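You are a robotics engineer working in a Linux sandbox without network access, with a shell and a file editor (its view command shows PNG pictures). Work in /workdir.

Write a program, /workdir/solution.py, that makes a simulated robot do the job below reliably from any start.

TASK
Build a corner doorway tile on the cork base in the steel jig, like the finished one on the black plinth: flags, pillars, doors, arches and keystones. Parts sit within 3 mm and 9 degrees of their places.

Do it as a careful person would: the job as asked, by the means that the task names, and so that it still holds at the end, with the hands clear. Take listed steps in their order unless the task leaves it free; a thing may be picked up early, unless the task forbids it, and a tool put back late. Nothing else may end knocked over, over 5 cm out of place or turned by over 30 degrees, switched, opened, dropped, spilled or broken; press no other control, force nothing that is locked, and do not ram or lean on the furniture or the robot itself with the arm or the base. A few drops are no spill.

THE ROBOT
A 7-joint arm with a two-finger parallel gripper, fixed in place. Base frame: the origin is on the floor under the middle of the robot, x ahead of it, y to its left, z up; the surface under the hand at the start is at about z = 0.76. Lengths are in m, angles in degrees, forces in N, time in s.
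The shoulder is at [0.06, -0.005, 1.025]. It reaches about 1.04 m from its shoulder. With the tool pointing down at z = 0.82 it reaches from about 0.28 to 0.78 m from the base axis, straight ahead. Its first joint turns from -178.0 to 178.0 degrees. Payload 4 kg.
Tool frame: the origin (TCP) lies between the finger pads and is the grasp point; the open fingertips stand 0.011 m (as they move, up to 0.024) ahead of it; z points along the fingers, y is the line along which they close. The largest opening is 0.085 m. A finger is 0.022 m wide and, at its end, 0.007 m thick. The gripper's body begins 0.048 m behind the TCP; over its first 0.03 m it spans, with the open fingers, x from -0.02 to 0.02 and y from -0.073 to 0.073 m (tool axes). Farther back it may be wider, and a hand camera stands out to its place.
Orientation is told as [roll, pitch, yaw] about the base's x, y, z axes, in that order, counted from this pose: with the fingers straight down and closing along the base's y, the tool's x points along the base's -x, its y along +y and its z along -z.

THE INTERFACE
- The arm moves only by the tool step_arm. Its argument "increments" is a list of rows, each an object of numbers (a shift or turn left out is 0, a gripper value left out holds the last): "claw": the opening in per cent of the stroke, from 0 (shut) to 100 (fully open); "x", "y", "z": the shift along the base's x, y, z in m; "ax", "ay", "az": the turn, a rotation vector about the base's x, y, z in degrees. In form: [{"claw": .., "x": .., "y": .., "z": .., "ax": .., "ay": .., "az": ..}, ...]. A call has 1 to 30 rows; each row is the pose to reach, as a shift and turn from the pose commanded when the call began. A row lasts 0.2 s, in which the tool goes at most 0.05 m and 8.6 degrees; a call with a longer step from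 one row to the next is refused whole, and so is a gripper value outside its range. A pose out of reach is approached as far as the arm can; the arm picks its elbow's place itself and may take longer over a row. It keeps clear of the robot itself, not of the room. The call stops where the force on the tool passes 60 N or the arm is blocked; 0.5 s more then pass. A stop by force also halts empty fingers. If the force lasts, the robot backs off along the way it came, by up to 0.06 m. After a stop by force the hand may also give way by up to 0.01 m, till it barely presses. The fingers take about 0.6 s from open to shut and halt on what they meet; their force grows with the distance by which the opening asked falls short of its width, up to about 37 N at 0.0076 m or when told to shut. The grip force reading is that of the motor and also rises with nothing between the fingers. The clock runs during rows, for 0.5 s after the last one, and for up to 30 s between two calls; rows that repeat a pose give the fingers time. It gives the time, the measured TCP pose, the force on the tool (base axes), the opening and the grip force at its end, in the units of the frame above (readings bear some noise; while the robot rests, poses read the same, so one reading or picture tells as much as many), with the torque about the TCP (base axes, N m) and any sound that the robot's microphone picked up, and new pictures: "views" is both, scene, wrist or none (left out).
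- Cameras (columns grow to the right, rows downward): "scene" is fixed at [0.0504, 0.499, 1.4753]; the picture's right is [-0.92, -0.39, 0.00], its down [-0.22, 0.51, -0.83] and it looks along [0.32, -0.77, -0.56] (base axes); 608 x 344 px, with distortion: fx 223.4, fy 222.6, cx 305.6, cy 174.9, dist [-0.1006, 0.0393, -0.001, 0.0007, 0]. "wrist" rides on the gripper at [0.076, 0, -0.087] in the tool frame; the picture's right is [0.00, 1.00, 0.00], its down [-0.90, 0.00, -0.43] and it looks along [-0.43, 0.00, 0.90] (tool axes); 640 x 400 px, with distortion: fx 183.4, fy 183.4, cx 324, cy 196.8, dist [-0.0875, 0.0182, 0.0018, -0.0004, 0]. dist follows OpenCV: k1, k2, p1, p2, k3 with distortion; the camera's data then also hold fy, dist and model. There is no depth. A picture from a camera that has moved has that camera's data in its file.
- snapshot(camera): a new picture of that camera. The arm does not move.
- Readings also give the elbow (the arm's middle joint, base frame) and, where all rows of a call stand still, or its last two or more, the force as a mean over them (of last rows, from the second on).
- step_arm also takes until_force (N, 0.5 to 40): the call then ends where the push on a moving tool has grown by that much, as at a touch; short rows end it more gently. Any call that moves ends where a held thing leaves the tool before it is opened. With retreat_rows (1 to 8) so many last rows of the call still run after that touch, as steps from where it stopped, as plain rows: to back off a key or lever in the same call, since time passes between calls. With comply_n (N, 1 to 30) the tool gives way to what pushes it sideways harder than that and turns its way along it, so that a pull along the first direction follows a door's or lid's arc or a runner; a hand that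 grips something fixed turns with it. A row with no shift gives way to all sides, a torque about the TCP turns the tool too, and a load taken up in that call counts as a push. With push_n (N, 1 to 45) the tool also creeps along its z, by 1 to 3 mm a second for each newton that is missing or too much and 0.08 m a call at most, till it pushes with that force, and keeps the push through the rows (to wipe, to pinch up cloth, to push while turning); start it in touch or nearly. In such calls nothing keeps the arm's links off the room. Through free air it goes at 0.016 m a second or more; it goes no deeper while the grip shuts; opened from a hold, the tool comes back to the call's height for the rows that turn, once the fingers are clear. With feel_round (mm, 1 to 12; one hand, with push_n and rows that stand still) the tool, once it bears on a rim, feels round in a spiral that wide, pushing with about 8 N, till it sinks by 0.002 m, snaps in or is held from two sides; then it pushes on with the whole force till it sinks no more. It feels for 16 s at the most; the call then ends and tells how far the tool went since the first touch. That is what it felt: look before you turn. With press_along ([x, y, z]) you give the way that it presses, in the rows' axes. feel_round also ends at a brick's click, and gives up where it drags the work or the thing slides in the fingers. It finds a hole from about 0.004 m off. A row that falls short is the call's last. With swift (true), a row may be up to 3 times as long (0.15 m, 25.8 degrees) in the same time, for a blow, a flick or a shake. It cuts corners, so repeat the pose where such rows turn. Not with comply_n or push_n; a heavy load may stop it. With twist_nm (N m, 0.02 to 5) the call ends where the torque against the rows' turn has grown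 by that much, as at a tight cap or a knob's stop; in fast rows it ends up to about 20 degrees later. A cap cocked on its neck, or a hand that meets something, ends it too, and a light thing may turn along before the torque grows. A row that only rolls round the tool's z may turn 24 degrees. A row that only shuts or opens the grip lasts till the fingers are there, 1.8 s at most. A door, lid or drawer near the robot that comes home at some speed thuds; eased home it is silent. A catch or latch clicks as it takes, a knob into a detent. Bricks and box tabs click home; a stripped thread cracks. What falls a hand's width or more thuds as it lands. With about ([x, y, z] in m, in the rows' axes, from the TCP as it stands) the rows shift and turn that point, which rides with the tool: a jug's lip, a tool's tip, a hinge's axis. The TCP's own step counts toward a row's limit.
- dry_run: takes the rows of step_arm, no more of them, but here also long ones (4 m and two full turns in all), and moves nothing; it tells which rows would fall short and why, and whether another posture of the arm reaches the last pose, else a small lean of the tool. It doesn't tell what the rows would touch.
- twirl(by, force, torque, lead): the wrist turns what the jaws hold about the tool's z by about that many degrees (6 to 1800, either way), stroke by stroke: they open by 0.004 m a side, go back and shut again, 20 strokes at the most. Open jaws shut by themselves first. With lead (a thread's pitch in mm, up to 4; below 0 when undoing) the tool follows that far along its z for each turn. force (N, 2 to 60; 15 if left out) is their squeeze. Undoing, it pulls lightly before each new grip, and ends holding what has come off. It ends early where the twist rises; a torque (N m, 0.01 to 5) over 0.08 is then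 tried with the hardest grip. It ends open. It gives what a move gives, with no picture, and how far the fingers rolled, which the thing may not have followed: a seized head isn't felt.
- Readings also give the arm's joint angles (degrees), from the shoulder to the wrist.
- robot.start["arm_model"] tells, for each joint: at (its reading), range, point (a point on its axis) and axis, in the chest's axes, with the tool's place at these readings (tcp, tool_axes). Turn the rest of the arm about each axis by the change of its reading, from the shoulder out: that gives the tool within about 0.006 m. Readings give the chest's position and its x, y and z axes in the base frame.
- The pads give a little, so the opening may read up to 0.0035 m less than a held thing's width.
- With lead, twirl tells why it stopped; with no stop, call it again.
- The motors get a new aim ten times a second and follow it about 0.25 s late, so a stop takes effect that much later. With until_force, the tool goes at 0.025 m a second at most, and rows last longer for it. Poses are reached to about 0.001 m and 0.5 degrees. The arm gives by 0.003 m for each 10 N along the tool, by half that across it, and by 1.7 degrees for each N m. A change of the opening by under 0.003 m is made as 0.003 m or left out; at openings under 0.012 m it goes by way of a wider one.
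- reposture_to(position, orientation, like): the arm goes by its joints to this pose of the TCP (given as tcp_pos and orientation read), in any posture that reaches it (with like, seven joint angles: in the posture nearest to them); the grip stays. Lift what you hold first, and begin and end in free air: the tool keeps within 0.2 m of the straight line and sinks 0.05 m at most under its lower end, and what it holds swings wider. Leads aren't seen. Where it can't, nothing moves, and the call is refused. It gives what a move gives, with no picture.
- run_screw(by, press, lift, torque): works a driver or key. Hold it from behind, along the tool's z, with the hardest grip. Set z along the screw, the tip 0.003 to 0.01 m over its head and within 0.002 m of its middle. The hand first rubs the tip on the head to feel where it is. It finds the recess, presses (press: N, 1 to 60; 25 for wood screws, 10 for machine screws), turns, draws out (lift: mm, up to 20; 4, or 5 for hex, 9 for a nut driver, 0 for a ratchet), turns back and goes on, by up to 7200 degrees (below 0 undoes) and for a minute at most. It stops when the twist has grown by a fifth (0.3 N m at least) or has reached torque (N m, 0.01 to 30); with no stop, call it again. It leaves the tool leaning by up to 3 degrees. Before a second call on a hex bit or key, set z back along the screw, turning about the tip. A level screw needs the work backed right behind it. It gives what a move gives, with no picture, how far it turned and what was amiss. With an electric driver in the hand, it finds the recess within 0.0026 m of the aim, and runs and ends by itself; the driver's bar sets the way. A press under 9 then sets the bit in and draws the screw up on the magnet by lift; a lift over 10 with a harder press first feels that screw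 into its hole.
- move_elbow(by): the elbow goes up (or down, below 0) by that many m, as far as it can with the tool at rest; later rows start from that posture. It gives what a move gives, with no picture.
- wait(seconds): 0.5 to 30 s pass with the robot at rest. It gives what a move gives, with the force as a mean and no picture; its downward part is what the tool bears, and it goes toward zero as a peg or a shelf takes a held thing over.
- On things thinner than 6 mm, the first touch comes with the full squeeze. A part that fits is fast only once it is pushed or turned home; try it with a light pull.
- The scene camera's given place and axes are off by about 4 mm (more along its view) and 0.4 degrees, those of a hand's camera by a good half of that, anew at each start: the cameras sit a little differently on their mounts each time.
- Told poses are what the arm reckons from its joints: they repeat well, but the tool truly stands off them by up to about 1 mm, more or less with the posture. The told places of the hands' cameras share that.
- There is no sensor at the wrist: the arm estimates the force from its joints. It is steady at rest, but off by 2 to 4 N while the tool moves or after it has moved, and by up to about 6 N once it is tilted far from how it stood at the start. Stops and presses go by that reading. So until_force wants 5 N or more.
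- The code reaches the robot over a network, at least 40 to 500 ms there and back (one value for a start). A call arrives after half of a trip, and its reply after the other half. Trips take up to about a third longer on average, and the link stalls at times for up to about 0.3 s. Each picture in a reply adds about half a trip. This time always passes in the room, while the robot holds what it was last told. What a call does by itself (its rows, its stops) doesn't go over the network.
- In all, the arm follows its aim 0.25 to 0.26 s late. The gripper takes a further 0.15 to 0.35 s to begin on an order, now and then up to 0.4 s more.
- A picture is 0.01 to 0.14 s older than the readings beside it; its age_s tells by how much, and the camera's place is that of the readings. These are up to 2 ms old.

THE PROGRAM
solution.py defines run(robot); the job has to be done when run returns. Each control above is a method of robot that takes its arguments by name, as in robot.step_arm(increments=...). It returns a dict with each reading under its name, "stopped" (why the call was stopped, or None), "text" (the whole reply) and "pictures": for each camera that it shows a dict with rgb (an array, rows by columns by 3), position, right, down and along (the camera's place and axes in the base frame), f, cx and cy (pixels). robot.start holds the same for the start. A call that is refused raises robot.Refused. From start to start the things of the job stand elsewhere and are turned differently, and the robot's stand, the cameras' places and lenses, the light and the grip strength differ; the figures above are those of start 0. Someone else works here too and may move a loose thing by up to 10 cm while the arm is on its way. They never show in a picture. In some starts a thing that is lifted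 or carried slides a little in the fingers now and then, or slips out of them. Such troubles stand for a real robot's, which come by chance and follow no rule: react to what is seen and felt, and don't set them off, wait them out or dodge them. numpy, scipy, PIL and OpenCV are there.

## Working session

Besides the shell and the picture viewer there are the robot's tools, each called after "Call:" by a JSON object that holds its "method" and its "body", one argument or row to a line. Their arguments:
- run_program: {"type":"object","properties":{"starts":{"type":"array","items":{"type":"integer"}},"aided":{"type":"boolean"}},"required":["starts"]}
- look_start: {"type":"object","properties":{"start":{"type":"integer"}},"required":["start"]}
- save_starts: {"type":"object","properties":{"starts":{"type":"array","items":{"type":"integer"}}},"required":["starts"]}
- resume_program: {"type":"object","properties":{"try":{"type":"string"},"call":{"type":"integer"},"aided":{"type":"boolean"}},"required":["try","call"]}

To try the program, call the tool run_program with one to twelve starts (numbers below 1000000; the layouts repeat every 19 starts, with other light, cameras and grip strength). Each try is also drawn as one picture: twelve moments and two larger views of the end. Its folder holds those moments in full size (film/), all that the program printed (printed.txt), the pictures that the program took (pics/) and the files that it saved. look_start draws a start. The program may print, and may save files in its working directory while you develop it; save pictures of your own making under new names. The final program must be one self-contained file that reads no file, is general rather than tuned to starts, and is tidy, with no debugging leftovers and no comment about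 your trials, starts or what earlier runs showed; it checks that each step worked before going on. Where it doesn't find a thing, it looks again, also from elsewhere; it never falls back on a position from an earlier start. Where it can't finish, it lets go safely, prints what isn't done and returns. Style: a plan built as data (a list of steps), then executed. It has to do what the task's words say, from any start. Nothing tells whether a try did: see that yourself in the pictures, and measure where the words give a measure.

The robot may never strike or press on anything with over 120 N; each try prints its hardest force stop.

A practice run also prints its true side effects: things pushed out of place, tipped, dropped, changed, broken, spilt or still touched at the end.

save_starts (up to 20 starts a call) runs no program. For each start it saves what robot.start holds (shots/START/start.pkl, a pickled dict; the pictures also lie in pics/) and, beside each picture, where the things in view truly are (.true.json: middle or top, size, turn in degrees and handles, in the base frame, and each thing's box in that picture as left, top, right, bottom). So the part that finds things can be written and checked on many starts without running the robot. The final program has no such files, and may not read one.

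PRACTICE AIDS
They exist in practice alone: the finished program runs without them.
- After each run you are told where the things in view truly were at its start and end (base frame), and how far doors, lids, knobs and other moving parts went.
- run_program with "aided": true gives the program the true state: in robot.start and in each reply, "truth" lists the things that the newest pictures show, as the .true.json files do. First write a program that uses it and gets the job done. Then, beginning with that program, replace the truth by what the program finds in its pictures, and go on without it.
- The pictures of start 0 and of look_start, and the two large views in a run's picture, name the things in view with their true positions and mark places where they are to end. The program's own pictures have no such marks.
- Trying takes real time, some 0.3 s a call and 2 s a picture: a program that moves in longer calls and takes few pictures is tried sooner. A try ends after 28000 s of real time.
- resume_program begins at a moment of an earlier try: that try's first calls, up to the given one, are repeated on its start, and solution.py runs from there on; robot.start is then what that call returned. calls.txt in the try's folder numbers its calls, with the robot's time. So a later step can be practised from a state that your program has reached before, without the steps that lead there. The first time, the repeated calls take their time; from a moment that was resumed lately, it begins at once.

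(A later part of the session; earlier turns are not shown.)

```bash
cd /workdir; cat src/f_grasps.py src/g_bench.py
```

```text
# ---------------------------------------------------------------- grasps and ways

class Grasp(namedtuple('Grasp', 'tool width slack')):
    """The tool's pose in a part's frame, the part's width there, and the room left beside each pad."""

    @property
    def opening(self):
        return min(84.0, self.width + 2 * self.slack)

    @property
    def hand(self):
        """Points all over the hand, both shut on the part and open."""
        return np.vstack([hand_points(round(opening)) for opening in (self.width, self.opening)])


@functools.lru_cache(maxsize=None)
def hand_points(opening):
    return np.vstack([box_points(spans, 3 if spans[2][1] > -15 else 8) for spans in hand_boxes(opening)])


def way_in(tool):
    """The steepest way down on which the open jaws pass either side of a part."""
    return unit(tool.R[2, 1] * tool.R[:, 1] - UP)


class Terrain:
    """The heights that the hand has to stay above."""

    def __init__(self, chart, bodies, margin, leeway=0):
        self.chart = chart
        self.heights = ndimage.maximum_filter(chart.heights(bodies, leeway), 1 + 2 * round(margin / chart.CELL))

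    def gap(self, points):
        return (points[:, 2] - self.heights[self.chart.cells(points)]).min()

    def admits(self, tool, grasp):
        points = tool.apply(grasp.hand)
        return all(self.gap(points - back * way_in(tool)) > 0.5 for back in (0, 10, 20, 35))

    def route(self, start, goal, radius):
        """A track that keeps over bare table and away from its edge."""
        chart, every = self.chart, 4
        heights = self.heights - TABLE
        lift = np.maximum(*(ndimage.maximum_filter(heights, round(2 * reach / chart.CELL))[::every, ::every] - free
                            for reach, free in ((radius, 0), (60, 50))))
        places = chart.places(*np.indices(heights.shape)[:, ::every, ::every])
        edge = chart.CELL * ndimage.distance_transform_edt(chart.table)[::every, ::every]
        out = np.linalg.norm((places - SHOULDER)[..., :2], axis=-1)
        toll = 1 + 3 * (lift > 0) + lift / 8 + np.maximum(0, 90 - edge) / 10 + np.maximum(0, np.abs(out - 500) - 160) / 8
        here, there = (tuple(index // every for index in chart.cells(point)) for point in (start, goal))
        steps = list(itertools.product((-1, 0, 1), repeat=2))
        cost = np.full(toll.shape, np.inf)
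        cost[there] = 0
        for _ in range(2 * len(toll)):
            padded = np.pad(cost, 1, constant_values=np.inf)
            options = [np.roll(padded, (-a, -b), (0, 1))[1:-1, 1:-1] + toll * math.hypot(a, b) for a, b in steps]
            cost = np.min(options, axis=0)
        track = [start]
        while here != there:
            a, b = min((step for step in steps if any(step)), key=lambda step: options[steps.index(step)][here])
            here = (here[0] + a, here[1] + b)
            track.append(places[here])
        track = ndimage.gaussian_filter1d(np.array(track), 1.5, axis=0, mode='nearest')
        return np.vstack([start, track[2:-2], goal])

    def passage(self, start, goal, track, points, margin):
        """Poses 5 mm apart along a track, each high enough for the points that ride with the tool."""
        run = np.r_[0, np.cumsum(np.linalg.norm(np.diff(track[:, :2], axis=0), axis=1) + 1e-6)]
        swing = max(abs(posture(start)[6] - posture(goal)[6]), length(turn_between(start.R, goal.R)))
        shares = np.linspace(0, 1, 2 + int(max(run[-1] / 5, swing / 2.2)))
        xs, ys = (np.interp(shares * run[-1], run, track[:, k]) for k in (0, 1))
        zs = start.p[2] + (goal.p[2] - start.p[2]) * shares
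        poses = [blend(start, goal, share, place) for share, place in zip(shares, np.c_[xs, ys, zs])]
        needed = zs + [margin - self.gap(pose.apply(points)) for pose in poses]
        apart = np.abs(np.subtract.outer(*[np.arange(len(poses))] * 2))
        lifts = np.maximum((needed - 6 * np.maximum(apart - 3, 0)).max(1) - zs, 0)
        return [pose.shifted(lift * UP) for pose, lift in zip(poses, lifts)]


def width_along(shape, axis):
    return float(np.ptp(shape.corners @ axis))


def alike(part):
    """The part, and the part turned about if it is then the same."""
    return [part, part.at(part.pose @ Pose(np.zeros(3), rz(180)))][:2 if part.kind in ('door', 'keystone') else 1]


def tool_for(tips, R, opening):
    """The tool's pose with the fingertips at a point; where it leans, the lower corner of the pads stays about as high."""
    return Pose(tips + max(0, 11 * abs(R[2, 0]) - 1) * UP + 7 * R[:, 2] * FLAT - tip_ahead(opening) * R[:, 2], R)


def headroom(kind):
    """How high a part goes over the table and over things on it; one that slides down to the table must still clear them."""
    return (12, 12) if kind in FLAGS else (18, 18) if kind == 'keystone' else (18, 26)


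def seating_grasps(step, seat, middle, terrain):
    """The ways to hold a part over its seat, with their costs: fingers down, or leant where the seat is far off."""
    lift, options = UP * (max(18, *headroom(step.kind)) - terrain.gap(seat.corners)), []

    def stretch(lean):
        elbow = posture((seat.pose @ tools[lean]).shifted(lift))[3]
        return max(0, 27 - elbow) / 10 + 9 * (elbow < 16) + abs(lean) / (4 if step.kind in FLAGS else 30)

    for yaw, half_turn in itertools.product(step.hand_yaws, (0, 180)):
        width = width_along(seat.shape, rz(yaw) @ Y)
        tools = {lean: tool_for(np.array(step.fingertips), facing(yaw + half_turn) @ ry(lean), width) for lean in range(-30, 31, 5)}
        lean = min(tools, key=stretch)
        grasp = Grasp(tools[lean], width, 7)
        put = seat.pose @ grasp.tool
        cost = strain(put, put.shifted(lift)) + abs(lean) / 20 - put.R[:, 0] @ (middle - put.p) / 100
        if cost < math.inf:
            options.append((cost + 5 * (not terrain.admits(put.shifted(30 * UP), grasp)), grasp, posture(put)[6]))
    return options


def straight_to_seat(part, seating, terrain, slack, failed):
    """The best of the seating grasps that the arm can make where an upright part stands."""
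    options = []
    for body, (cost, grasp, wrist) in itertools.product(alike(part), seating):
        grasp, take = grasp._replace(slack=slack), body.pose @ grasp.tool
        cost += strain(take, take.shifted(50 * UP)) + abs(posture(take)[6] - wrist) / 600
        if cost < math.inf and is_new(take, failed) and terrain.admits(take, grasp):
            options.append((cost, body, grasp))
    return min(options, key=lambda option: option[0])[1:] if options else None


def is_new(tool, failed):
    return all(length(tool.p - other.p) > 5 or length(turn_between(tool.R, other.R)) > 15 for other in failed)


@functools.lru_cache(maxsize=None)
def grip_patch(kind, index):
    """Points midway between the jaws, one for each square millimetre on which both bear."""
    shape, axis = SHAPES[kind], np.eye(3)[index]
    along = shape.skin @ axis
    near, far = (shape.skin[side] * (1 - axis) for side in (along < along.min() + 0.6, along > along.max() - 0.6))
    return near[cKDTree(far).query(near)[0] < 0.8] + axis * shape.centre


@functools.lru_cache(maxsize=32)
def turning_grasps(kind, top, slack):
    """Ways to take a part that lies with a direction on top: like grasps with a side to come up, cheapest first."""
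    shape, below, options = SHAPES[kind], -np.array(top), []
    for index, closing in enumerate(np.eye(3)):
        if abs(below @ closing) > 0.7:
            continue
        width, patch = width_along(shape, closing), grip_patch(kind, index)
        down = unit(below - closing * (below @ closing))
        across = np.cross(closing, down)
        for lean, sign in itertools.product(np.radians(range(-60, 61, 10)), (1, -1)):
            z = down * math.cos(lean) + across * math.sin(lean)
            R = np.column_stack([np.cross(sign * closing, z), sign * closing, z])
            floor = ((shape.corners - shape.centre) @ down).max() - 11 * abs(math.sin(lean))
            tips = np.array([shape.centre + aside * across + (floor - above) * down
                             for aside in range(-36, 37, 3) for above in (1.2, 2.5, 4, 6, 8, 11, 15, 20, 26, 33, 41, 50)])
            x, depth = (np.subtract.outer(tips @ axis, patch @ axis) for axis in (R[:, 0], z))
            bears = (np.abs(x) < 11) & (depth > 0.5) & (depth < 30)
            area = bears.sum(1) + 1e-3
            lever = np.linalg.norm(bears @ patch / area[:, None] - shape.balance, axis=1)
            fine = (area > 8) & (tips @ z - (shape.corners @ z).min() < 48)
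            places = tips - tip_ahead(width) * z
            for up in shape.rests:
                slants = np.array([angle_between(z, below), angle_between(z, -up)])
                room = places @ up + (hand_points(round(width)) @ (R.T @ up)).min() - (shape.corners @ up).min()
                cost = 5 * quarters(up) + 6 / np.sqrt(area) + lever / 40 + ((slants / 75) ** 2).sum() + 0.3 / np.maximum(room, 0.1)
                usable = [k for k in np.argsort(cost) if fine[k] and room[k] > 1]
                if usable and slants.max() < 73:
                    options.append((cost[usable[0]], [Grasp(Pose(places[k], R), width, slack) for k in usable[:40]], up))
    return [option[1:] for option in sorted(options, key=lambda option: option[0])]


def quarters(up):
    """How many quarter turns a part with this side up is from upright."""
    return round(angle_between(up, UP) / 90)


def ways_to_take(part, terrain, slack, failed, most_strain=2):
    """The turning grasps that the arm can make where a part lies, each with its side to come up."""
    for grasps, up in turning_grasps(part.kind, tuple(part.pose.R[2].round(4)), slack):
        tools = [part.pose @ grasp.tool for grasp in grasps]
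        if strain(tools[0], tools[0].shifted(60 * UP)) < most_strain:
            fitting = (grasp for grasp, tool in zip(grasps, tools) if is_new(tool, failed) and terrain.admits(tool, grasp))
            yield from ((grasp, up) for grasp in itertools.islice(fitting, 1))


def leads_on(part, seating, terrain):
    """Whether a part that lay so could go to its seat, or be turned a quarter nearer to upright."""
    if part.tilt < 0.1:
        return bool(straight_to_seat(part, seating, terrain, 7, []))
    nearer = itertools.takewhile(lambda way: quarters(way[1]) < quarters(part.pose.R[2]), ways_to_take(part, terrain, 7, []))
    return any(angle_between(grasp.tool.R[:, 2], -up) < 63 for grasp, up in nearer)


def way_to_drag(part, terrain, reach=40):
    """Where to set the shut fingertips on a part, and which way to draw it so that it comes out into the open."""
    hand, (foot, top) = hand_points(0), np.sort(part.corners[:, 2])[[0, -1]]
    core = part.centre + (part.corners - part.centre) * [0.6, 0.6, 1]
    room = terrain.chart.CELL * ndimage.distance_transform_edt((terrain.heights < foot + 12) & terrain.chart.table)
    options = []
    for bearing, lean, roll, ahead in itertools.product(range(0, 360, 15), (0, 15, 30, 45), range(0, 360, 30), (0, 5)):
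        way = rz(bearing) @ X
        R = turn(lean * np.cross(UP, way)) @ facing(bearing + roll)
        points, pull = hand @ R.T, reach * way
        tips = points[hand[:, 2] > hand[:, 2].max() - 0.1]
        tool = Pose(at_height(part.centre + ahead * way, top) - tips[tips[:, 2] < tips[:, 2].min() + 0.5].mean(0), R)
        if all(terrain.gap(tool.p + points + share * pull) > 3 and terrain.gap(core + share * pull) > -2 for share in (0, 0.3, 0.6, 1)):
            openness = min(room[terrain.chart.cells(part.centre + pull)], 60)
            options.append((strain(tool, tool.shifted(pull + 80 * UP)) + lean / 15 + ahead / 5 - openness / 10, tool, pull))
    cost, tool, pull = min(options, key=lambda option: option[0], default=(math.inf, None, None))
    if cost == math.inf:
        raise Stuck(f'the {part.kind} lies where the fingers cannot get at it')
    return tool, pull


# ---------------------------------------------------------------- the plan, and what is known of the bench

# place and yaw: the seat, in the jig's frame. hand_yaws and fingertips: the grasp, in the part's frame.
# drop: how far above its seat the part may be let go (the last flag's neighbours stop the fingers).
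Step = namedtuple('Step', 'name kind place yaw hand_yaws fingertips drop')
PLAN = [
    Step('inner flag', 'plain flag', (19, -19, 12), 0, (0, 90), (0, 0, 1.8), 1.8),
    Step('first jamb flag', 'holed flag', (19, 19, 12), -90, (0,), (-8, 0, 1.8), 1.8),
    Step('second jamb flag', 'holed flag', (-19, -19, 12), 90, (90,), (0, 8, 1.8), 1.8),
    Step('corner flag', 'holed flag', (-19, 19, 12), 0, (0,), (-8, 0, 4), 6.5),
    Step('corner pillar', 'pillar', (-28.5, 28.5, 21), 0, (0, 90), (0, 0, 37), 1.8),
    Step('first jamb', 'jamb', (28.5, 28.5, 21), 0, (0,), (0, 0, 11), 1.8),
    Step('second jamb', 'jamb', (-28.5, -28.5, 21), -90, (0,), (0, 0, 11), 1.8),
    Step('first door', 'door', (0, 28.5, 21), 0, (0,), (0, 0, 36), 1.8),
    Step('second door', 'door', (-28.5, 0, 21), -90, (0,), (0, 0, 36), 1.8),
    Step('first arch', 'arch', (8, 28.5, 69), 0, (0,), (8, 0, 4), 1.8),
    Step('second arch', 'arch', (-28.5, -8, 69), -90, (0,), (8, 0, 4), 1.8),
    Step('first keystone', 'keystone', (0, 28.5, 85), 0, (0,), (0, 0, 4), 1.8),
    Step('second keystone', 'keystone', (-28.5, 0, 85), -90, (0,), (0, 0, 4), 1.8),
]
# where to press a part that has a peg off its middle, and how far to open the fingers round that peg
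PRESSES = {'holed flag': (-9.5, 9.5, 11), 'arch': (17, 0, 0)}


def bears(step, other):
    """Whether the part of one step lies under that of another."""
    apart = np.subtract(other.place, step.place)
    return apart[2] > 0 and length(apart[:2]) < 40


def is_sure(found, discount=0.0):
    usual = {'door': 0.4, 'keystone': 0.66}.get(found.body.kind, 0.6 if found.body.tilt < 5 else 0.5)
    return found.quality > usual - discount


def is_steady(body):
    return any(angle_between(body.pose.R[2], up) < 0.1 for up in body.shape.rests)


def find_jig(picture):
    """The jig, up to quarter turns, anywhere in a picture from above; the fit counts as far as the mat shows round it."""
    guesses = [lying('jig', rz(yaw), picture.pose.p) for yaw in range(0, 90, 10)]
    guess, _ = match(guesses, shifts_within(480, 4), [picture], [], 4.0)[0]
    found = refine(guess, [picture], [], ON_TABLE, (6, 5, 4, 3, 2, 2, 1), 2.0)
    crop = Crop(picture, found.body.centre, 100, 2.0, found.bodies)
    ring = grow(crop.behind.near > 0, 8) & ~grow(crop.behind.near > 0, 2) & crop.valid
    return found._replace(quality=found.quality * (crop.bare() & ring).sum() / (ring.sum() + 1))


class Bench:
    def __init__(self, jig):
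        self.jig, self.loose, self.built, self.chart = jig, [], [], None

    def seat(self, step):
        return Body(step.kind, self.jig.pose @ level_pose(*step.place, step.yaw))

    def assembly(self, but=None):
        return [self.jig] + [self.seat(step) for step in self.built if step != but]

    def bodies(self, but=None):
        return self.assembly(but) + [body for body in self.loose if body is not but]

    def replace(self, body, *by):
        self.loose = [other for other in self.loose if other is not body] + list(by)

    def wanted(self):
        return Counter(step.kind for step in PLAN if step not in self.built)

    def missing(self):
        lacking = list(self.wanted() - Counter(body.kind for body in self.loose))
        return lacking + ['holder'] * ('door' in lacking and not self.holders())

    def holders(self):
        return [body for body in self.loose if body.kind == 'holder']

    def refit_jig(self, views, held=(), freedom=LEVEL):
        crops = [Crop(view, self.jig.centre + 20 * UP, 100, 0.8, self.loose + list(held)) for view in views]
        found = fit(self.assembly(), crops, freedom, (2, 1, 0.5, 0, 0))
        if found.quality < 0.45:
            raise Surprise('the jig is not where it was')
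        self.jig = found.body

    def misplacement(self, step, views):
        """The part as it is seen at a seat, and how far it is off in mm and in degrees; only a clear departure counts."""
        seat = self.seat(step)
        crops = [Crop(view, seat.centre, seat.shape.radius + 12, 0.8, self.bodies(but=step)) for view in views]
        still, moved = (fit([seat], crops, ANY_WAY, softnesses) for softnesses in ((), (1.5, 1, 1, 0.5, 0, 0)))
        found = moved if moved.quality > still.quality + 0.04 and (moved.body.centre - seat.centre)[2] > -2.5 else still
        return found, length(found.body.centre - seat.centre), length(turn_between(seat.pose.R, found.body.pose.R))

    def reconsider(self, body, views):
        """Fit a loose body anew: where it was, as if nudged, against the poses and parts most like it, and as if propped up."""
        others = self.bodies(but=body)
        found = refine(body, views, others, ON_TABLE if is_steady(body) else ANY_WAY)
        if views and is_steady(body) and not is_sure(found, -0.1):
            guesses = [body.at(body.pose.twisted(np.r_[0, 0, 0, angle * UP], body.centre)) for angle in np.radians(range(-30, 31, 6))]
            nudged = identify(guesses, shifts_within(24, 2), views, others, ON_TABLE, 1)
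            found = nudged if is_sure(nudged) and merit(nudged) > 1.05 * merit(found) else found
        if views and body.kind not in ('door', 'holder') and found.quality > 0:
            kinds = [kind for kind in FLAGS if kind == body.kind or kind in self.wanted()] if body.kind in FLAGS else [body.kind]
            rivals = [rival for kind in kinds for rival in quarter_turned(found.body, kind)]
            rival = identify(rivals or [found.body], shifts_within(1, 1), views, others, ON_TABLE, 12 if body.kind == 'keystone' else 3)
            found = rival if merit(rival) > (1.01 if is_steady(body) else 0.98) * merit(found) else found
        propped = refine(found.body, views, others, ANY_WAY, (2, 1.5, 1, 1, 0.5, 0.5, 0, 0))
        return propped if propped.quality > max(0, found.quality) + 0.04 and (propped.body.centre - found.body.centre)[2] > 2 else found

    def is_seen(self, body, picture):
        """False if the picture is clearly better explained without the body."""
        if picture.shows(body.corners) < 0.9:
            return True
        others = [other for other in self.bodies() if length(other.centre - body.centre) > 0.01]
        without, within = Crop(picture, body.centre, body.shape.radius + 8, 1.2, others).costs([body])
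        return within < 1.1 * without + 20

    def review(self, pictures):
        """Keep only the loose things that new pictures bear out; the doors in the holder go with it."""
        for body in list(self.loose):
            found = self.reconsider(body, nearest_views(pictures, body.centre))
            self.replace(body, *([found.body] if is_sure(found, 0.1) else []))
        if not self.holders():
            self.loose = [body for body in self.loose if not body.in_holder]

    def review_seats(self, views):
        """Strike off parts that have left their seats, from the top down, and count those that have come to sit in theirs."""
        for step in self.built[::-1]:
            if not any(bears(step, other) for other in self.built):
                found, off, askew = self.misplacement(step, views)
                if found.quality < 0 or (found.quality > 0.5 and (off > 4 or askew > 12)):
                    self.built.remove(step)
        for step in PLAN:
            ready = all(other in self.built for other in PLAN if bears(other, step))
            if ready and step not in self.built and step.kind in self.missing():
                found, off, askew = self.misplacement(step, views)
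                if is_sure(found, 0.15) and off < 2.2 and askew < 6:
                    self.built.append(step)
                else:
                    self.admit([found])
        surplus = Counter(body.kind for body in self.loose) - self.wanted() - Counter(['holder'])
        self.loose = [body for body in self.loose if body.kind not in surplus]

    def admit(self, finds, discount=0.0):
        """Take the finds that are sure and still wanted, the best first."""
        for found in sorted(finds, key=lambda found: -found.quality):
            if is_sure(found, discount) and found.body.kind in self.missing() and self.is_free(found.body.centre):
                self.loose.append(found.body)

    def is_free(self, place):
        return all(length((body.centre - place)[:2]) > 14 for body in self.loose)

    def upright_at(self, place, reach, fits, pictures):
        """The best fit of a missing thing that stands about a place, of those whose size fits."""
        guesses = [guess for kind in self.missing() if kind != 'door' and fits(plan_size(kind)) for guess in resting(kind, place, [UP])]
        return self.best_of(guesses, shifts_within(reach, 2), pictures)

    def best_of(self, guesses, shifts, pictures, freedom=ON_TABLE):
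        views = nearest_views(pictures, guesses[0].centre) if guesses else []
        return [identify(guesses, shifts, views, self.bodies(), freedom)] if views else []

    def find_doors(self, pictures):
        for holder, side in itertools.product(self.holders(), (-21, 21)):
            door = Body('door', holder.pose @ level_pose(0, side, 5, 0))
            if 'door' in self.missing() and self.is_free(door.centre):
                found = refine(door, nearest_views(pictures, door.centre), self.bodies(), ON_TABLE, (3, 2, 1, 1, 0.5, 0, 0))
                if is_sure(found, 0.15):
                    self.loose.append(found.body)

    def take_stock(self, pictures):
        """Find the parts as they are laid out, first those that stand alone; give back the finds that are in doubt."""
        self.chart.carve(pictures, self.bodies())
        finds = [found for blob in self.chart.blobs() if length(blob.centre - self.jig.centre) < 520
                 for found in self.upright_at(blob.centre, 14, lambda size: np.all(np.abs(blob.size - size - 10) < 20), pictures)]
        self.admit(finds)
        self.find_doors(pictures)
        self.chart.carve(pictures, self.bodies())
        for blob in self.chart.blobs():
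            for place in tiles(blob.places, 32):
                if blob.size[1] < 170 and length(place - self.jig.centre) < 450:
                    finds += self.upright_at(place, 22, lambda size: np.all(size < blob.size + 10), pictures)
        self.admit(finds)
        self.find_doors(pictures)
        return [found.body for found in sorted(finds, key=lambda found: -found.quality) if is_sure(found, 0.25)]

    def lying_at(self, place, pictures):
        """The best fits of missing things that rest about a place, on the table or on the jig, whichever side is up."""
        guesses = [guess for kind in self.missing() for guess in resting(kind, place, SHAPES[kind].rests)]
        floors = FLOORS if length((place - self.jig.centre)[:2]) < 70 else FLOORS[:1]
        return [found for floor in floors for found in self.best_of(guesses, shifts_within(24, 2, [floor]), pictures)]

    def tumbled_at(self, place, pictures):
        """The best fits of missing parts that lie on or against something about a place."""
        shifts = shifts_within(21, 3, range(-15, 16, 3))
        kinds = [kind for kind in self.missing() if kind != 'holder']
        return [found for kind in kinds for found in self.best_of(tumbled(kind, place), shifts, pictures, ANY_WAY)]
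```

```bash
cd /workdir; cat src/h_job.py; head -c 1200 src/y_patterns.py; echo ...; tail -n 22 src/y_patterns.py | cut -c1-200
```

```text
# ---------------------------------------------------------------- doing the job

# (turn of the hand, TCP offset along and across, TCP height above the table) for the views of the jig
CALIBRATION_VIEWS = [(45, -10, 0, 140), (135, -10, 0, 140), (90, -76, 60, 190), (-90, -76, 60, 190),
                     (-135, -10, 0, 140), (-45, -10, 0, 140), (0, -76, 0, 140)]
# (camera's place in the jig's frame, TCP height above the table) for the views of the bench
SURVEY_VIEWS = ([(x, -100, 165) for x in range(-270, 381, 130)] + [(x, 90, 165) for x in range(380, -271, -130)]
                + [(-190, 0, 260), (60, 0, 260), (310, 0, 260)])
# (straight to the seat?, room beside each pad, room round the hand, leeway on the height of unknown things), best first
WAYS_TO_CHOOSE = [(True, 7, 4, 12), (True, 4, 2, 24), (False, 7, 4, 12), (False, 4, 2, 24), (True, 2.5, 0, 36), (False, 2.5, 0, 36)]
MOST_ATTEMPTS = 24
MOST_SLIDE = 8


class Job:
    def __init__(self, robot):
        self.arm, self.bench, self.frame = Arm(robot), None, None
        self.held = self.grasp = None
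        self.slide, self.failed = 0.0, []

    # ---- looking

    def locate_jig(self):
        arm, first = self.arm, heading(self.arm.pose.p - SHOULDER)
        for (out, least), swing in itertools.product(((520, 0.62), (420, 0.5)), (0, -40, 40, -80, 80)):
            bearing = np.clip(first + swing, -160, 160)
            arm.reposture(Pose(at_height(SHOULDER + rz(bearing) @ X * out, TABLE + 290), facing(bearing)))
            found = find_jig(arm.look())
            if found.quality > least - 0.12:
                arm.move(arm.over(found.body.centre, heading(found.body.centre - SHOULDER), TABLE + 220))
                picture = arm.look()
                found = find_jig(picture)
                if found.quality > least:
                    return found.body, picture
        raise Stuck('the jig is not in sight')

    def measure_jig(self):
        """Find the jig, calibrate the camera on it, and tell by the pegs which way it faces."""
        jig, picture = self.locate_jig()
        pictures, bearing = [picture], heading(jig.centre - SHOULDER)
        for roll, along, across, height in CALIBRATION_VIEWS:
            pose = Pose(at_height(jig.centre + rz(bearing + roll) @ [along, across, 0], TABLE + height), facing(bearing + roll))
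            self.arm.move(within_reach(pose))
            pictures.append(self.arm.look())
        jig = calibrate(self.arm.camera, jig, pictures)
        turned = [jig.at(jig.pose @ level_pose(0, 0, 0, yaw)) for yaw in (0, 90, 180, 270)]
        jig = max((refine(body, pictures, [], ON_TABLE, (), 1.0) for body in turned), key=merit).body
        return calibrate(self.arm.camera, jig, pictures), pictures

    def look_from(self, point, bearing, distance, height):
        eye, wrist = point + distance * rz(bearing) @ X, posture(self.arm.pose)[6]

        def effort(pose):
            roll = posture(pose)[6]
            return min(strain(pose), 5 + abs(roll) / 50) + abs(roll - wrist) / 200

        poses = [Pose(at_height(eye - R @ Camera.mount.p, height), R) for R in map(facing, bearing + np.arange(-90, 91, 45))]
        self.glide(within_reach(min(poses, key=effort)), 85)
        return self.arm.look()

    def look_round(self, point):
        outward = heading(point - SHOULDER)
        return [self.look_from(point, outward + bearing, 65, point[2] + 80) for bearing in (-135, -45, 45, 135)]

    def rise_to_overview(self):
        pose = self.arm.over(self.frame.p, heading(self.frame.R[:, 1]), TABLE + 220)
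        self.glide(pose, 85)
        if abs(self.arm.joints[2]) > 20:
            self.arm.reposture(self.arm.pose)

    def sweep(self):
        self.rise_to_overview()
        pictures = []
        for x, y, height in SURVEY_VIEWS:
            self.arm.move(self.arm.over(self.frame.apply(np.array([x, y, 0])), heading(self.frame.R[:, 1]), TABLE + height))
            pictures.append(self.arm.look())
        return pictures

    def survey(self):
        """Look the whole bench over, and find every part that is not yet in its place."""
        if self.bench is None or self.bench.chart is None:
            jig, pictures = self.measure_jig()
            self.bench, self.frame = Bench(jig), jig.pose
            bench, sweep = self.bench, self.sweep()
            pictures += sweep
            bench.chart = Chart(self.frame.p, pictures)
            self.find_stock(pictures)
            bench.chart.first_views, bench.chart.first_known = sweep, bench.bodies()
        else:
            bench, pictures = self.bench, self.sweep()
            self.relocate_jig(pictures)
            bench.review(pictures)
            self.review_tile()
            self.find_strays(pictures)
            if bench.missing():
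                self.find_stock(pictures)
        bench.chart.carve(pictures, bench.bodies())

    def review_tile(self):
        views = self.look_round(self.bench.jig.centre + 50 * UP)
        self.bench.refit_jig(views)
        self.bench.review_seats(views)

    def find_stock(self, pictures):
        bench = self.bench
        for body in bench.take_stock(pictures)[:20]:
            if body.kind in bench.missing() and bench.is_free(body.centre):
                close = self.look_round(body.centre)
                bench.admit(bench.upright_at(body.centre, 16, lambda size: True, close))
                bench.find_doors(close)

    def find_strays(self, pictures):
        """Look for missing parts wherever something new shows, on the table first and then on the jig."""
        bench = self.bench
        bench.find_doors(pictures)
        if not bench.missing():
            return
        places, doubtful = bench.chart.suspects(pictures, bench.bodies()), []
        bench.chart.carve(pictures, bench.bodies())
        for place in places + [bench.jig.centre + 10 * UP]:
            if bench.missing() and bench.is_free(place):
                finds = [found for found in bench.lying_at(place, pictures) if is_sure(found, -0.1)]
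                if not finds:
                    close = self.look_round(place)
                    finds = bench.lying_at(place, close) + bench.tumbled_at(place, close)
                finds = [found for found in finds if is_sure(found, 0.12) and not bench.chart.is_old(found)]
                bench.admit(finds)
                bench.find_doors(pictures)
                doubtful += finds
        bench.admit(doubtful, 0.12)

    def relocate_jig(self, pictures):
        bench = self.bench
        bench.jig = lying('jig', bench.jig.pose.R, bench.jig.centre)
        try:
            bench.refit_jig(nearest_views(pictures, bench.jig.centre), freedom=ON_TABLE)
        except Surprise:
            guesses = [lying('jig', rz(yaw) @ bench.jig.pose.R, bench.jig.centre) for yaw in range(-40, 41, 8)]
            guess, _ = match(guesses, shifts_within(120, 4), nearest_views(pictures, bench.jig.centre), [], 4.0)[0]
            bench.jig = refine(guess, nearest_views(pictures, guess.centre), [], ON_TABLE, (5, 4, 3, 2), 2.0).body
            bench.refit_jig(nearest_views(pictures, guess.centre), freedom=ON_TABLE)

    # ---- moving

    def glide(self, goal, opening):
        """Take the empty hand to a pose, or as low over it as is safe."""
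        start = self.arm.pose
        if self.bench.chart is None:
            return self.arm.move(goal, opening=opening)
        terrain = Terrain(self.bench.chart, self.bench.bodies(), 6)
        points = np.vstack([hand_points(round(width)) for width in (opening, self.arm.opening)])
        way = terrain.passage(start, goal, np.array([start.p, goal.p]), points, 12)
        way = [within_reach(pose) for pose in way]
        if length(way[0].p - start.p) > 1:
            self.arm.move(way[0], pace=20)
        self.arm.move(*way[3:-1:3], way[-1], opening=opening)

    def carry(self, goal, over_table, over_things):
        """Bring what is held over a pose of the tool, low over the table and round what stands on it."""
        start, terrain = self.arm.pose, Terrain(self.bench.chart, self.bench.bodies(), 4)
        terrain.heights[terrain.heights > TABLE] += over_things - over_table
        points = np.vstack([hand_points(round(self.grasp.width)), self.held.pose.apply(self.held.shape.skin[::5])])
        radius = max(np.linalg.norm((self.held.corners @ pose.R.T)[:, :2], axis=1).max() for pose in (start, goal)) + 8
        level = Pose(at_height(goal.p, min(goal.p[2], start.p[2])), goal.R)
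        for track in (terrain.route(start.p, goal.p, radius), np.array([start.p, goal.p])):
            way = terrain.passage(Pose(at_height(start.p, level.p[2]), start.R), level, track, points, over_table)
            if strain(*way) < math.inf:
                break
        self.arm.move(*way[:-1:3], way[-1], pace=20)
        self.check_grip()

    # ---- handling parts

    def check_grip(self):
        if abs(self.arm.opening - self.grasp.width) > 3.2:
            raise Surprise(f'the {self.held.kind} is not in the fingers as it should be')

    def take(self, part, grasp):
        arm, bench = self.arm, self.bench
        tool = part.pose @ grasp.tool
        inward = way_in(tool)
        above = part.corners[:, 2].max() + 12 - tool.apply(hand_points(round(grasp.opening)))[:, 2].min()
        ready = tool.shifted(above / inward[2] * inward)
        plumb = aligning(tool.R[:, 2], -UP) @ tool.R
        overhead = Pose(at_height(part.centre - plumb @ Camera.mount.p, part.corners[:, 2].max() + 45), plumb)
        aside = 60 * plumb[:, 1]
        pictures = []
        self.failed.append(tool)
        for pose in map(within_reach, (overhead.shifted(aside), overhead.shifted(-aside), ready)):
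            if strain(pose) < math.inf:
                self.glide(pose, grasp.opening)
                pictures.append(arm.look())
        found = bench.reconsider(part, nearest_views(pictures, part.centre))
        if not is_sure(found, 0.15):
            raise Surprise(f'the {part.kind} is not where it was')
        bench.replace(part, found.body)
        if not bench.is_seen(found.body, pictures[-1]):
            raise Surprise(f'the {part.kind} has just been moved')
        shift, twist = length(found.body.centre - part.centre), length(turn_between(part.pose.R, found.body.pose.R))
        if found.body.kind != part.kind or shift > 4 or twist > 8:
            self.failed.pop()
            return False
        part, tool = found.body, found.body.pose @ grasp.tool
        arm.settle(tool.shifted((above - 6) / inward[2] * inward))
        if arm.move(tool, pace=5, guard=7):
            if length(arm.pose.p - tool.p) > 2.5:
                raise Surprise(f'the fingers met something at the {part.kind}')
            arm.rise(0.7)
        arm.grip(0)
        hold = arm.pose.inverse() @ part.pose
        R = aligning(hold.R @ grasp.tool.R[:, 1], Y) @ hold.R
        self.held = part.at(Pose(hold.apply(part.shape.centre) * [1, 0, 1] - R @ part.shape.centre, R))
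        self.grasp, self.slide = grasp, 0.0
        try:
            self.check_grip()
        except Surprise:
            self.release()
            raise
        self.failed.pop()
        bench.replace(part)
        return True

    def in_hand(self):
        return self.held.at(self.arm.pose @ self.held.pose)

    def measure_hold(self, picture):
        """See how the part lies in the fingers. Once it has slid far, one view no longer tells how it leans."""
        self.check_grip()
        tool, before, down = self.arm.pose, self.in_hand(), way_in(self.arm.pose)
        pivot = tool.apply(UP * (tip_ahead(self.grasp.width) - (3 if self.held.kind in FLAGS else 10)))
        seen = as_held(before, pivot, down, picture, self.bench.bodies()).pose
        further = ((seen @ before.pose.inverse()).apply(pivot) - pivot) @ down
        self.slide += further
        self.held = before.at(tool.inverse() @ (before.pose.shifted(further * down) if self.slide > MOST_SLIDE else seen))

    def release(self):
        arm, part = self.arm, self.in_hand()
        arm.grip(min(self.grasp.opening, max(self.grasp.width, arm.opening) + 8))
        self.held = None
        depth = part.corners[:, 2].max() - arm.pose.apply(hand_points(round(arm.opening)))[:, 2].min()
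        arm.move(arm.pose.shifted(-way_in(arm.pose) * (max(depth, 0) + 12)), pace=10)

    def insert(self, step):
        """Lower the held part onto its seat, feeling it in where it catches; False if it has to be taken anew.

        A part that is wedged on its peg drags at the hand; it is let go and pressed home, lest the jig come up with it.
        """
        arm, bench = self.arm, self.bench
        for spiral in (1.5, 2.0, 2.5):
            self.carry(bench.seat(step).pose @ self.held.pose.inverse(), *headroom(step.kind))
            picture = arm.look()
            bench.refit_jig([picture], [self.in_hand()])
            self.measure_hold(picture)
            seat = bench.seat(step)
            goal, planned = seat.pose @ self.held.pose.inverse(), seat.pose @ self.grasp.tool
            if self.slide > MOST_SLIDE or angle_between(goal.R[:, 2], planned.R[:, 2]) > 9 or strain(goal) == math.inf:
                return False
            arm.settle(goal.shifted((self.in_hand().centre - seat.centre)[2] * UP))
            unloaded = arm.force[2]
            arm.move(arm.pose.shifted((goal.p[2] - 2.5 - arm.pose.p[2]) * UP), pace=5, guard=6)
            self.check_grip()
            if arm.pose.p[2] - goal.p[2] > step.drop:
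                arm.feel_in(spiral)
                self.check_grip()
            off, lowest = arm.pose.p - goal.p, arm.pose
            home = off[2] < max(step.drop + 0.7, 3.5) and length(off[:2]) < 3.5
            if not home:
                arm.rise(10)
                if arm.force[2] > unloaded - 3.5:
                    continue
                arm.move(lowest, pace=5)
            bench.built.append(step)
            self.release()
            if not home:
                self.press(step)
            return True
        return False

    def free_spot(self, part, start, grasp, up, terrain, seating):
        """Where to put a part down with a side up, from the tool's pose that holds it, so that it can be taken again."""
        chart, bench, hold = self.bench.chart, self.bench, part.pose.inverse() @ start
        room, edge = (chart.CELL * ndimage.distance_transform_edt(mask)[::15, ::15] for mask in (terrain.heights <= TABLE, chart.table))
        places = chart.places(*np.indices(chart.table.shape)[:, ::15, ::15])
        out, way = (np.linalg.norm((places - point)[..., :2], axis=-1) for point in (SHOULDER, part.centre))
        way = way + np.linalg.norm((places - bench.jig.centre)[..., :2], axis=-1)
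        among_tools = self.frame.inverse().apply(places)[..., 1] - 20
        cost = way / 10 + np.maximum(0, [75 - room, 100 - edge, np.abs(out - 520) - 90, among_tools]).sum(0)
        cost[(room < part.shape.radius + 8) | (edge < 50)] = np.inf
        for index in np.argsort(cost, axis=None)[:min(60, np.isfinite(cost).sum())]:
            targets = resting(part.kind, places.reshape(-1, 3)[index], [up], 20)
            tools = [target.pose @ hold for target in targets]
            costs = [strain(tool, tool.shifted(60 * UP)) + abs(posture(tool)[6] - posture(start)[6]) / 400 for tool in tools]
            for k in np.argsort(costs)[:np.isfinite(costs).sum()]:
                lift = max(2, TABLE + 1 - tools[k].apply(grasp.hand)[:, 2].min())
                if lift < (8 if seating else 20) and terrain.admits(tools[k].shifted(lift * UP), grasp) and (not seating or (
                        strain(*between(start.shifted(30 * UP), tools[k].shifted(30 * UP), 40)) < math.inf
                        and leads_on(targets[k], seating, terrain))):
                    return targets[k]
        return None

    def set_down(self, target, blind=False):
        """Feel for the table with the held part, and let go just clear of it, so that the hand doesn't tip the part."""
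        arm = self.arm
        self.carry(target.pose @ self.held.pose.inverse(), *((40, 40) if blind else (14, headroom(target.kind)[1])))
        if not blind:
            self.measure_hold(arm.look())
        goal = target.pose @ self.held.pose.inverse()
        arm.move(Pose(at_height(goal.p, max(arm.pose.p[2], goal.p[2] + 8)), goal.R), pace=20)
        arm.move(goal.shifted(-((15 if blind else 6) + abs(self.slide)) * UP), pace=5, guard=5)
        self.check_grip()
        arm.rise(2)
        self.release()
        self.bench.loose.append(target)

    def put_aside(self, seating=()):
        """Put the held part down on a clear spot, as nearly as can be the way up that it is."""
        part, terrain = self.in_hand(), Terrain(self.bench.chart, self.bench.bodies(), 4)
        ups = [up for up in part.shape.rests if angle_between(part.pose.R @ up, UP) < 60]
        for up, then in itertools.product(sorted(ups, key=lambda up: -up @ part.pose.R[2]), (seating, ())):
            target = self.free_spot(part, self.arm.pose, self.grasp, up, terrain, then)
            if target is not None:
                return self.set_down(target, blind=not seating)
        self.arm.move(self.arm.pose.shifted((TABLE - part.corners[:, 2].min()) * UP), pace=5, guard=5)
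        self.release()

    def let_go(self):
        """Free the hand and raise it."""
        if self.held is not None and self.arm.opening > 2.5:
            self.grasp = self.grasp._replace(width=self.arm.opening)
            self.put_aside()
        self.held = None
        self.arm.rise(max(1, TABLE + 130 - self.arm.pose.p[2]))

    def drag_clear(self, part):
        """Draw a part that the jaws can't get round out into the open."""
        arm = self.arm
        tool, pull = way_to_drag(part, Terrain(self.bench.chart, self.bench.bodies(but=part), 0, 24))
        self.glide(tool.shifted(15 * UP), 0)
        arm.move(tool.shifted(-8 * UP), pace=5, guard=5)
        if arm.pose.p[2] - tool.p[2] < 4:
            pressed = arm.pose.shifted(-1.2 * UP)
            arm.move(pressed, pressed.shifted(pull), pace=4, guard=15)
        arm.rise(15)

    def choose(self, parts, seating):
        """One of some parts, its grasp, and where it has to be put down first if it can't go straight to its seat."""
        bench = self.bench
        if length((parts[0].centre - bench.jig.centre)[:2]) < 70:
            parts = parts[:1]
        for (straight_in, slack, margin, leeway), part in itertools.product(WAYS_TO_CHOOSE, parts):
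            terrain, ground = (Terrain(bench.chart, bench.bodies(but=part), *room) for room in ((margin, leeway), (4, 0)))
            if straight_in:
                direct = part.tilt < 0.1 and straight_to_seat(part, seating, terrain, slack, self.failed)
                if direct:
                    return part, *direct, None
                continue
            for grasp, up in ways_to_take(part, terrain, slack, self.failed, 14 / slack):
                target = self.free_spot(part, part.pose @ grasp.tool, grasp, up, ground, seating)
                if target is not None:
                    return part, part, grasp, target
        if not self.failed:
            return None
        self.failed.clear()
        return self.choose(parts, seating)

    def press(self, step):
        """Push a part that hangs above its seat home with the fingertips."""
        seat, (x, y, opening) = self.bench.seat(step), PRESSES.get(step.kind, (0, 0, 0))
        tool = seat.pose @ tool_for(np.array([x, y, seat.shape.high[2]]), self.grasp.tool.R, opening)
        self.glide(tool.shifted(20 * UP), opening)
        self.arm.move(tool.shifted(-3 * UP), pace=5, guard=12)
        self.arm.rise(20)

    def confirm(self, step):
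        """See that the part sits in its place, and that nothing else has moved."""
        bench, seat = self.bench, self.bench.seat(step)
        for presses_left in (2, 1, 0):
            ahead = heading(bench.jig.pose.R[:, 0])
            views = [self.look_from(seat.centre, ahead + bearing, 70, seat.centre[2] + 70) for bearing in (-90, 0)]
            bench.refit_jig(views)
            found, off, askew = bench.misplacement(step, views)
            rise = (found.body.centre - bench.seat(step).centre)[2]
            if not (presses_left and is_sure(found, 0.3) and off < 6 and rise > 1.3):
                break
            self.press(step)
        if not is_sure(found, 0.3) or off > 2.6 or askew > 8:
            bench.built.remove(step)
            raise Surprise(f'the {step.name} does not sit right')
        self.failed.clear()
        if not self.left_to_do():
            self.review_tile()
            if self.left_to_do():
                raise Surprise('a part has left its place')
        self.rise_to_overview()
        picture = self.arm.look()
        if not all(bench.is_seen(body, picture) for body in bench.loose):
            raise Surprise('a loose part has moved')

    def attempt(self, step):
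        bench = self.bench
        seating = seating_grasps(step, bench.seat(step), bench.jig.centre, Terrain(bench.chart, bench.bodies(), 4, 12))
        if not seating:
            raise Stuck(f'the seat of the {step.name} is out of reach')
        parts = [body for body in bench.loose if body.kind == step.kind]
        parts.sort(key=lambda body: length(body.centre - bench.jig.centre))
        if not parts:
            raise Surprise(f'no {step.kind} is in sight')
        choice = self.choose(parts, seating)
        if choice is None:
            self.drag_clear(parts[0])
            raise Surprise(f'the {step.kind} lay where the jaws could not take it')
        known, part, grasp, target = choice
        bench.replace(known, part)
        if not self.take(part, grasp):
            return
        if target is not None:
            self.set_down(target)
        elif self.insert(step):
            self.confirm(step)
        else:
            self.put_aside(seating)

    def left_to_do(self):
        return [step for step in PLAN if self.bench is None or step not in self.bench.built]

    def build(self):
        attempts, unsure = Counter(), True
        while self.left_to_do():
            step = self.left_to_do()[0]
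            attempts[step] += 1
            if attempts[step] > MOST_ATTEMPTS:
                raise Stuck(f'the {step.name} failed again and again')
            try:
                if unsure:
                    self.let_go()
                    self.survey()
                    unsure = False
                else:
                    self.attempt(step)
            except (Surprise, self.arm.robot.Refused) as what:
                print(f'{step.name}: {what}')
                unsure = True


def run(robot):
    job = Job(robot)
    try:
        job.build()
    except Exception as why:
        print(f'Stopped: {why}.')
    for _ in range(3):
        try:
            job.let_go()
            break
        except (Surprise, robot.Refused) as what:
            print(f'Letting go: {what}')
    undone = [step.name for step in job.left_to_do()]
    print('Not done: ' + ', '.join(undone) if undone else 'The tile is built.')


# ---------------------------------------------------------------- the look of the parts
# The stones, joints and planks of each part: one palette index for each point of its skin, packed.

PATTERNED = ('plain flag', 'holed flag', 'pillar', 'jamb', 'door', 'arch')
PALETTE = np.float32([
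    (0.40, 0.05), (0.51, 0.12), (0.54, 0.07), (0.59, 0.14), (0.65, 0.17), (0.67, 0.09), (0.79, 0.18), (0.82, 0.10),
    (0.96, 0.12), (1.13, 0.14), (1.27, 0.35), (1.31, 0.17), (1.47, 0.19), (1.65, 0.22), (1.74, 0.41), (1.82, 0.24),
    (2.03, 0.26), (2.37, 0.36), (0.59, 0.36), (0.94, 0.52), (1.16, 0.95), (1.30, 0.64), (1.44, 1.18), (1.83, 1.44)])
PATTERNS = """
LRx4!F+o`-Q&~vkJ8J+f_4ojP|Nq^90D%BtEPN|#9=<)DzF!{O9{?S&0SWAPXM5fE!Oy(<soMq^Dj3si>yFdgwy|dHde;<Ip6of<pzXZuyFKrBir2E+vIth*
jo!`OaJgGsvfGDUZ1=Br?_Tk8yN&mBz3+CN-+kwxecPkV%Xf4mu;u7!kP!qELQOyoJrIzDQ_`AwNMr_{P?8Fs$})z4XeB)&5QHRUGNup`CZYt>2{S1G1ye*q
396s!X{vsZ14W-J?LLIN4HHmM-SM)Kp=m+n3W!|%E`wX1q%<iRPk(*jbx3P(d)=Jtg;_lLd1)JXp0avsr>Pj8t{+%K(_7rnFx~MG(HT#<J>}hGw7he--Ozjr
s^9?KhGGE%23eNta^!$wz;2XAIJa)6yRIdB=dg$N`=nZa_u6|0TFdTk^3PTtdQ>*uE=7}p1NphFVE?VGuRo)>=tT$)mb0O72&@ewPY}cq<&hDZCB;mdiJK8a
ZzB~V>dduEymgHPp1SBzqHQ2hE)~YcnpTtq=rVVjvH?o8e?k3v{`%LL2ezt+`l...
n6Kg$@O_|ZsuAnXO`9_#Q3kk-wNO}U$rhFEv}c#=*)5zz2qaPhCrD7;VlOTis?FY9AwzIRmVxK`dn<SPo%e<h)}`e4FuNjmhI_-OdpU<STISC~RmO<2Ed)Y5
<x#e9!j<D(ed~(f1mc#MSWLUTsYAmmB;vNw5s)HAIky^lId^;!T+1y~5)D|@T_iVkVwW=N2%}0!8*I#=(AFUu5mAKw>Rl+jyRsTdR&k?OkJCn0*rpPt2qYJx
RrL;ayB8fh$QnwSCs359?S>^r5;aljjhuTBw-Ajev;-OiYJ`Vvxh$NE4UIVps*$w@YfYPd;L!|K86q_9#1KjQ{qCq;?CV`}(BNQ_SP}mxFG+KDMy!&$6(|Nl
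MFne#P^*iPLcWap6ZCLs-!B$rGdrbo1nShQ6US}>MN+a7_eB|%%Ogr@1t22al~n2!&7{5DeYM7n>Ma73M0YxKAT%5QU`i=#5@J(Kk|X?QEbY~RuF#4UHy6Tu
yljbD;Kn6_Nwg%|5ZufRm>vy-khQ&Yi`ov<oQ)}emK%=a)}bnsAYzHq2+E}CI$$8Ozoi=djZC<rjmH5sSm9M_gjQ2ksd-27o~G4M(nRU%jmmWh(y61@cZ$}~
(_Y$*R@kUC2BmTvGUidn@nyQIx{<5fq?D~XFOG#<C28@0f2g@CK5CBSb}pJ|cSemY%}=q<kk8GFyJ1k`=n7`p(Z87O2Y-Dq;X95bCdnk1Jg<Lary;BR5d2QD
@=zXqR07)a@b_PLiENvG`I}Y$uj8mJ573|HFD8oKS`vb^B0Jks%uiX)Oy4H6>y=eUfS>Zur|eNbL_bB4A{ZQhLq|jE1qFTm7DQ1GaESb4O%%0b8(_38B04En
2h<><G&wn;F=1?|)u9lL5Vla5t7X+oZM7%hkMGZ%TOEIxy6WyR)Rlp9D@AxR@xl>d_4sCB&({;Is{Ue&qw2o>jd&(107w8CN{J<Z5O(G*UJ6~)?15U=Qm&ay
rCCKA#7H;eu<=sC^Sirs#kTgxo4uQM7qI<aYEi1KB~~4nB?s%|pSeW&4Jy-2myjX>Rz(nKVIfefxg@kIk1uY%r5S`bWGyL-Qkd~A1wPVcT;oO#bquz1D@l4t
QHcpONhC81W)6Ay_u6mM=#NRDh&gcJ%y=y#Dx}uD;UpQm!y+-@P>@Iwh+JK!WgfkkK24r;fEd+L&RJ{T>czUF6FwYK5tZhjg3>^!)R7TTsw>n|N)n4HX^9f2
>Fn;GiQ{d5fhYgP+>uTcBoa8z+Q0
"""


def paint_parts():
    colours = PALETTE[np.frombuffer(bz2.decompress(base64.b85decode(''.join(PATTERNS.split()))), np.uint8)]
    ends = np.cumsum([len(SHAPES[kind].skin) for kind in PATTERNED])
    for kind, own in zip(PATTERNED, np.split(colours, ends)):
        SHAPES[kind].paint(own)


paint_parts()
```

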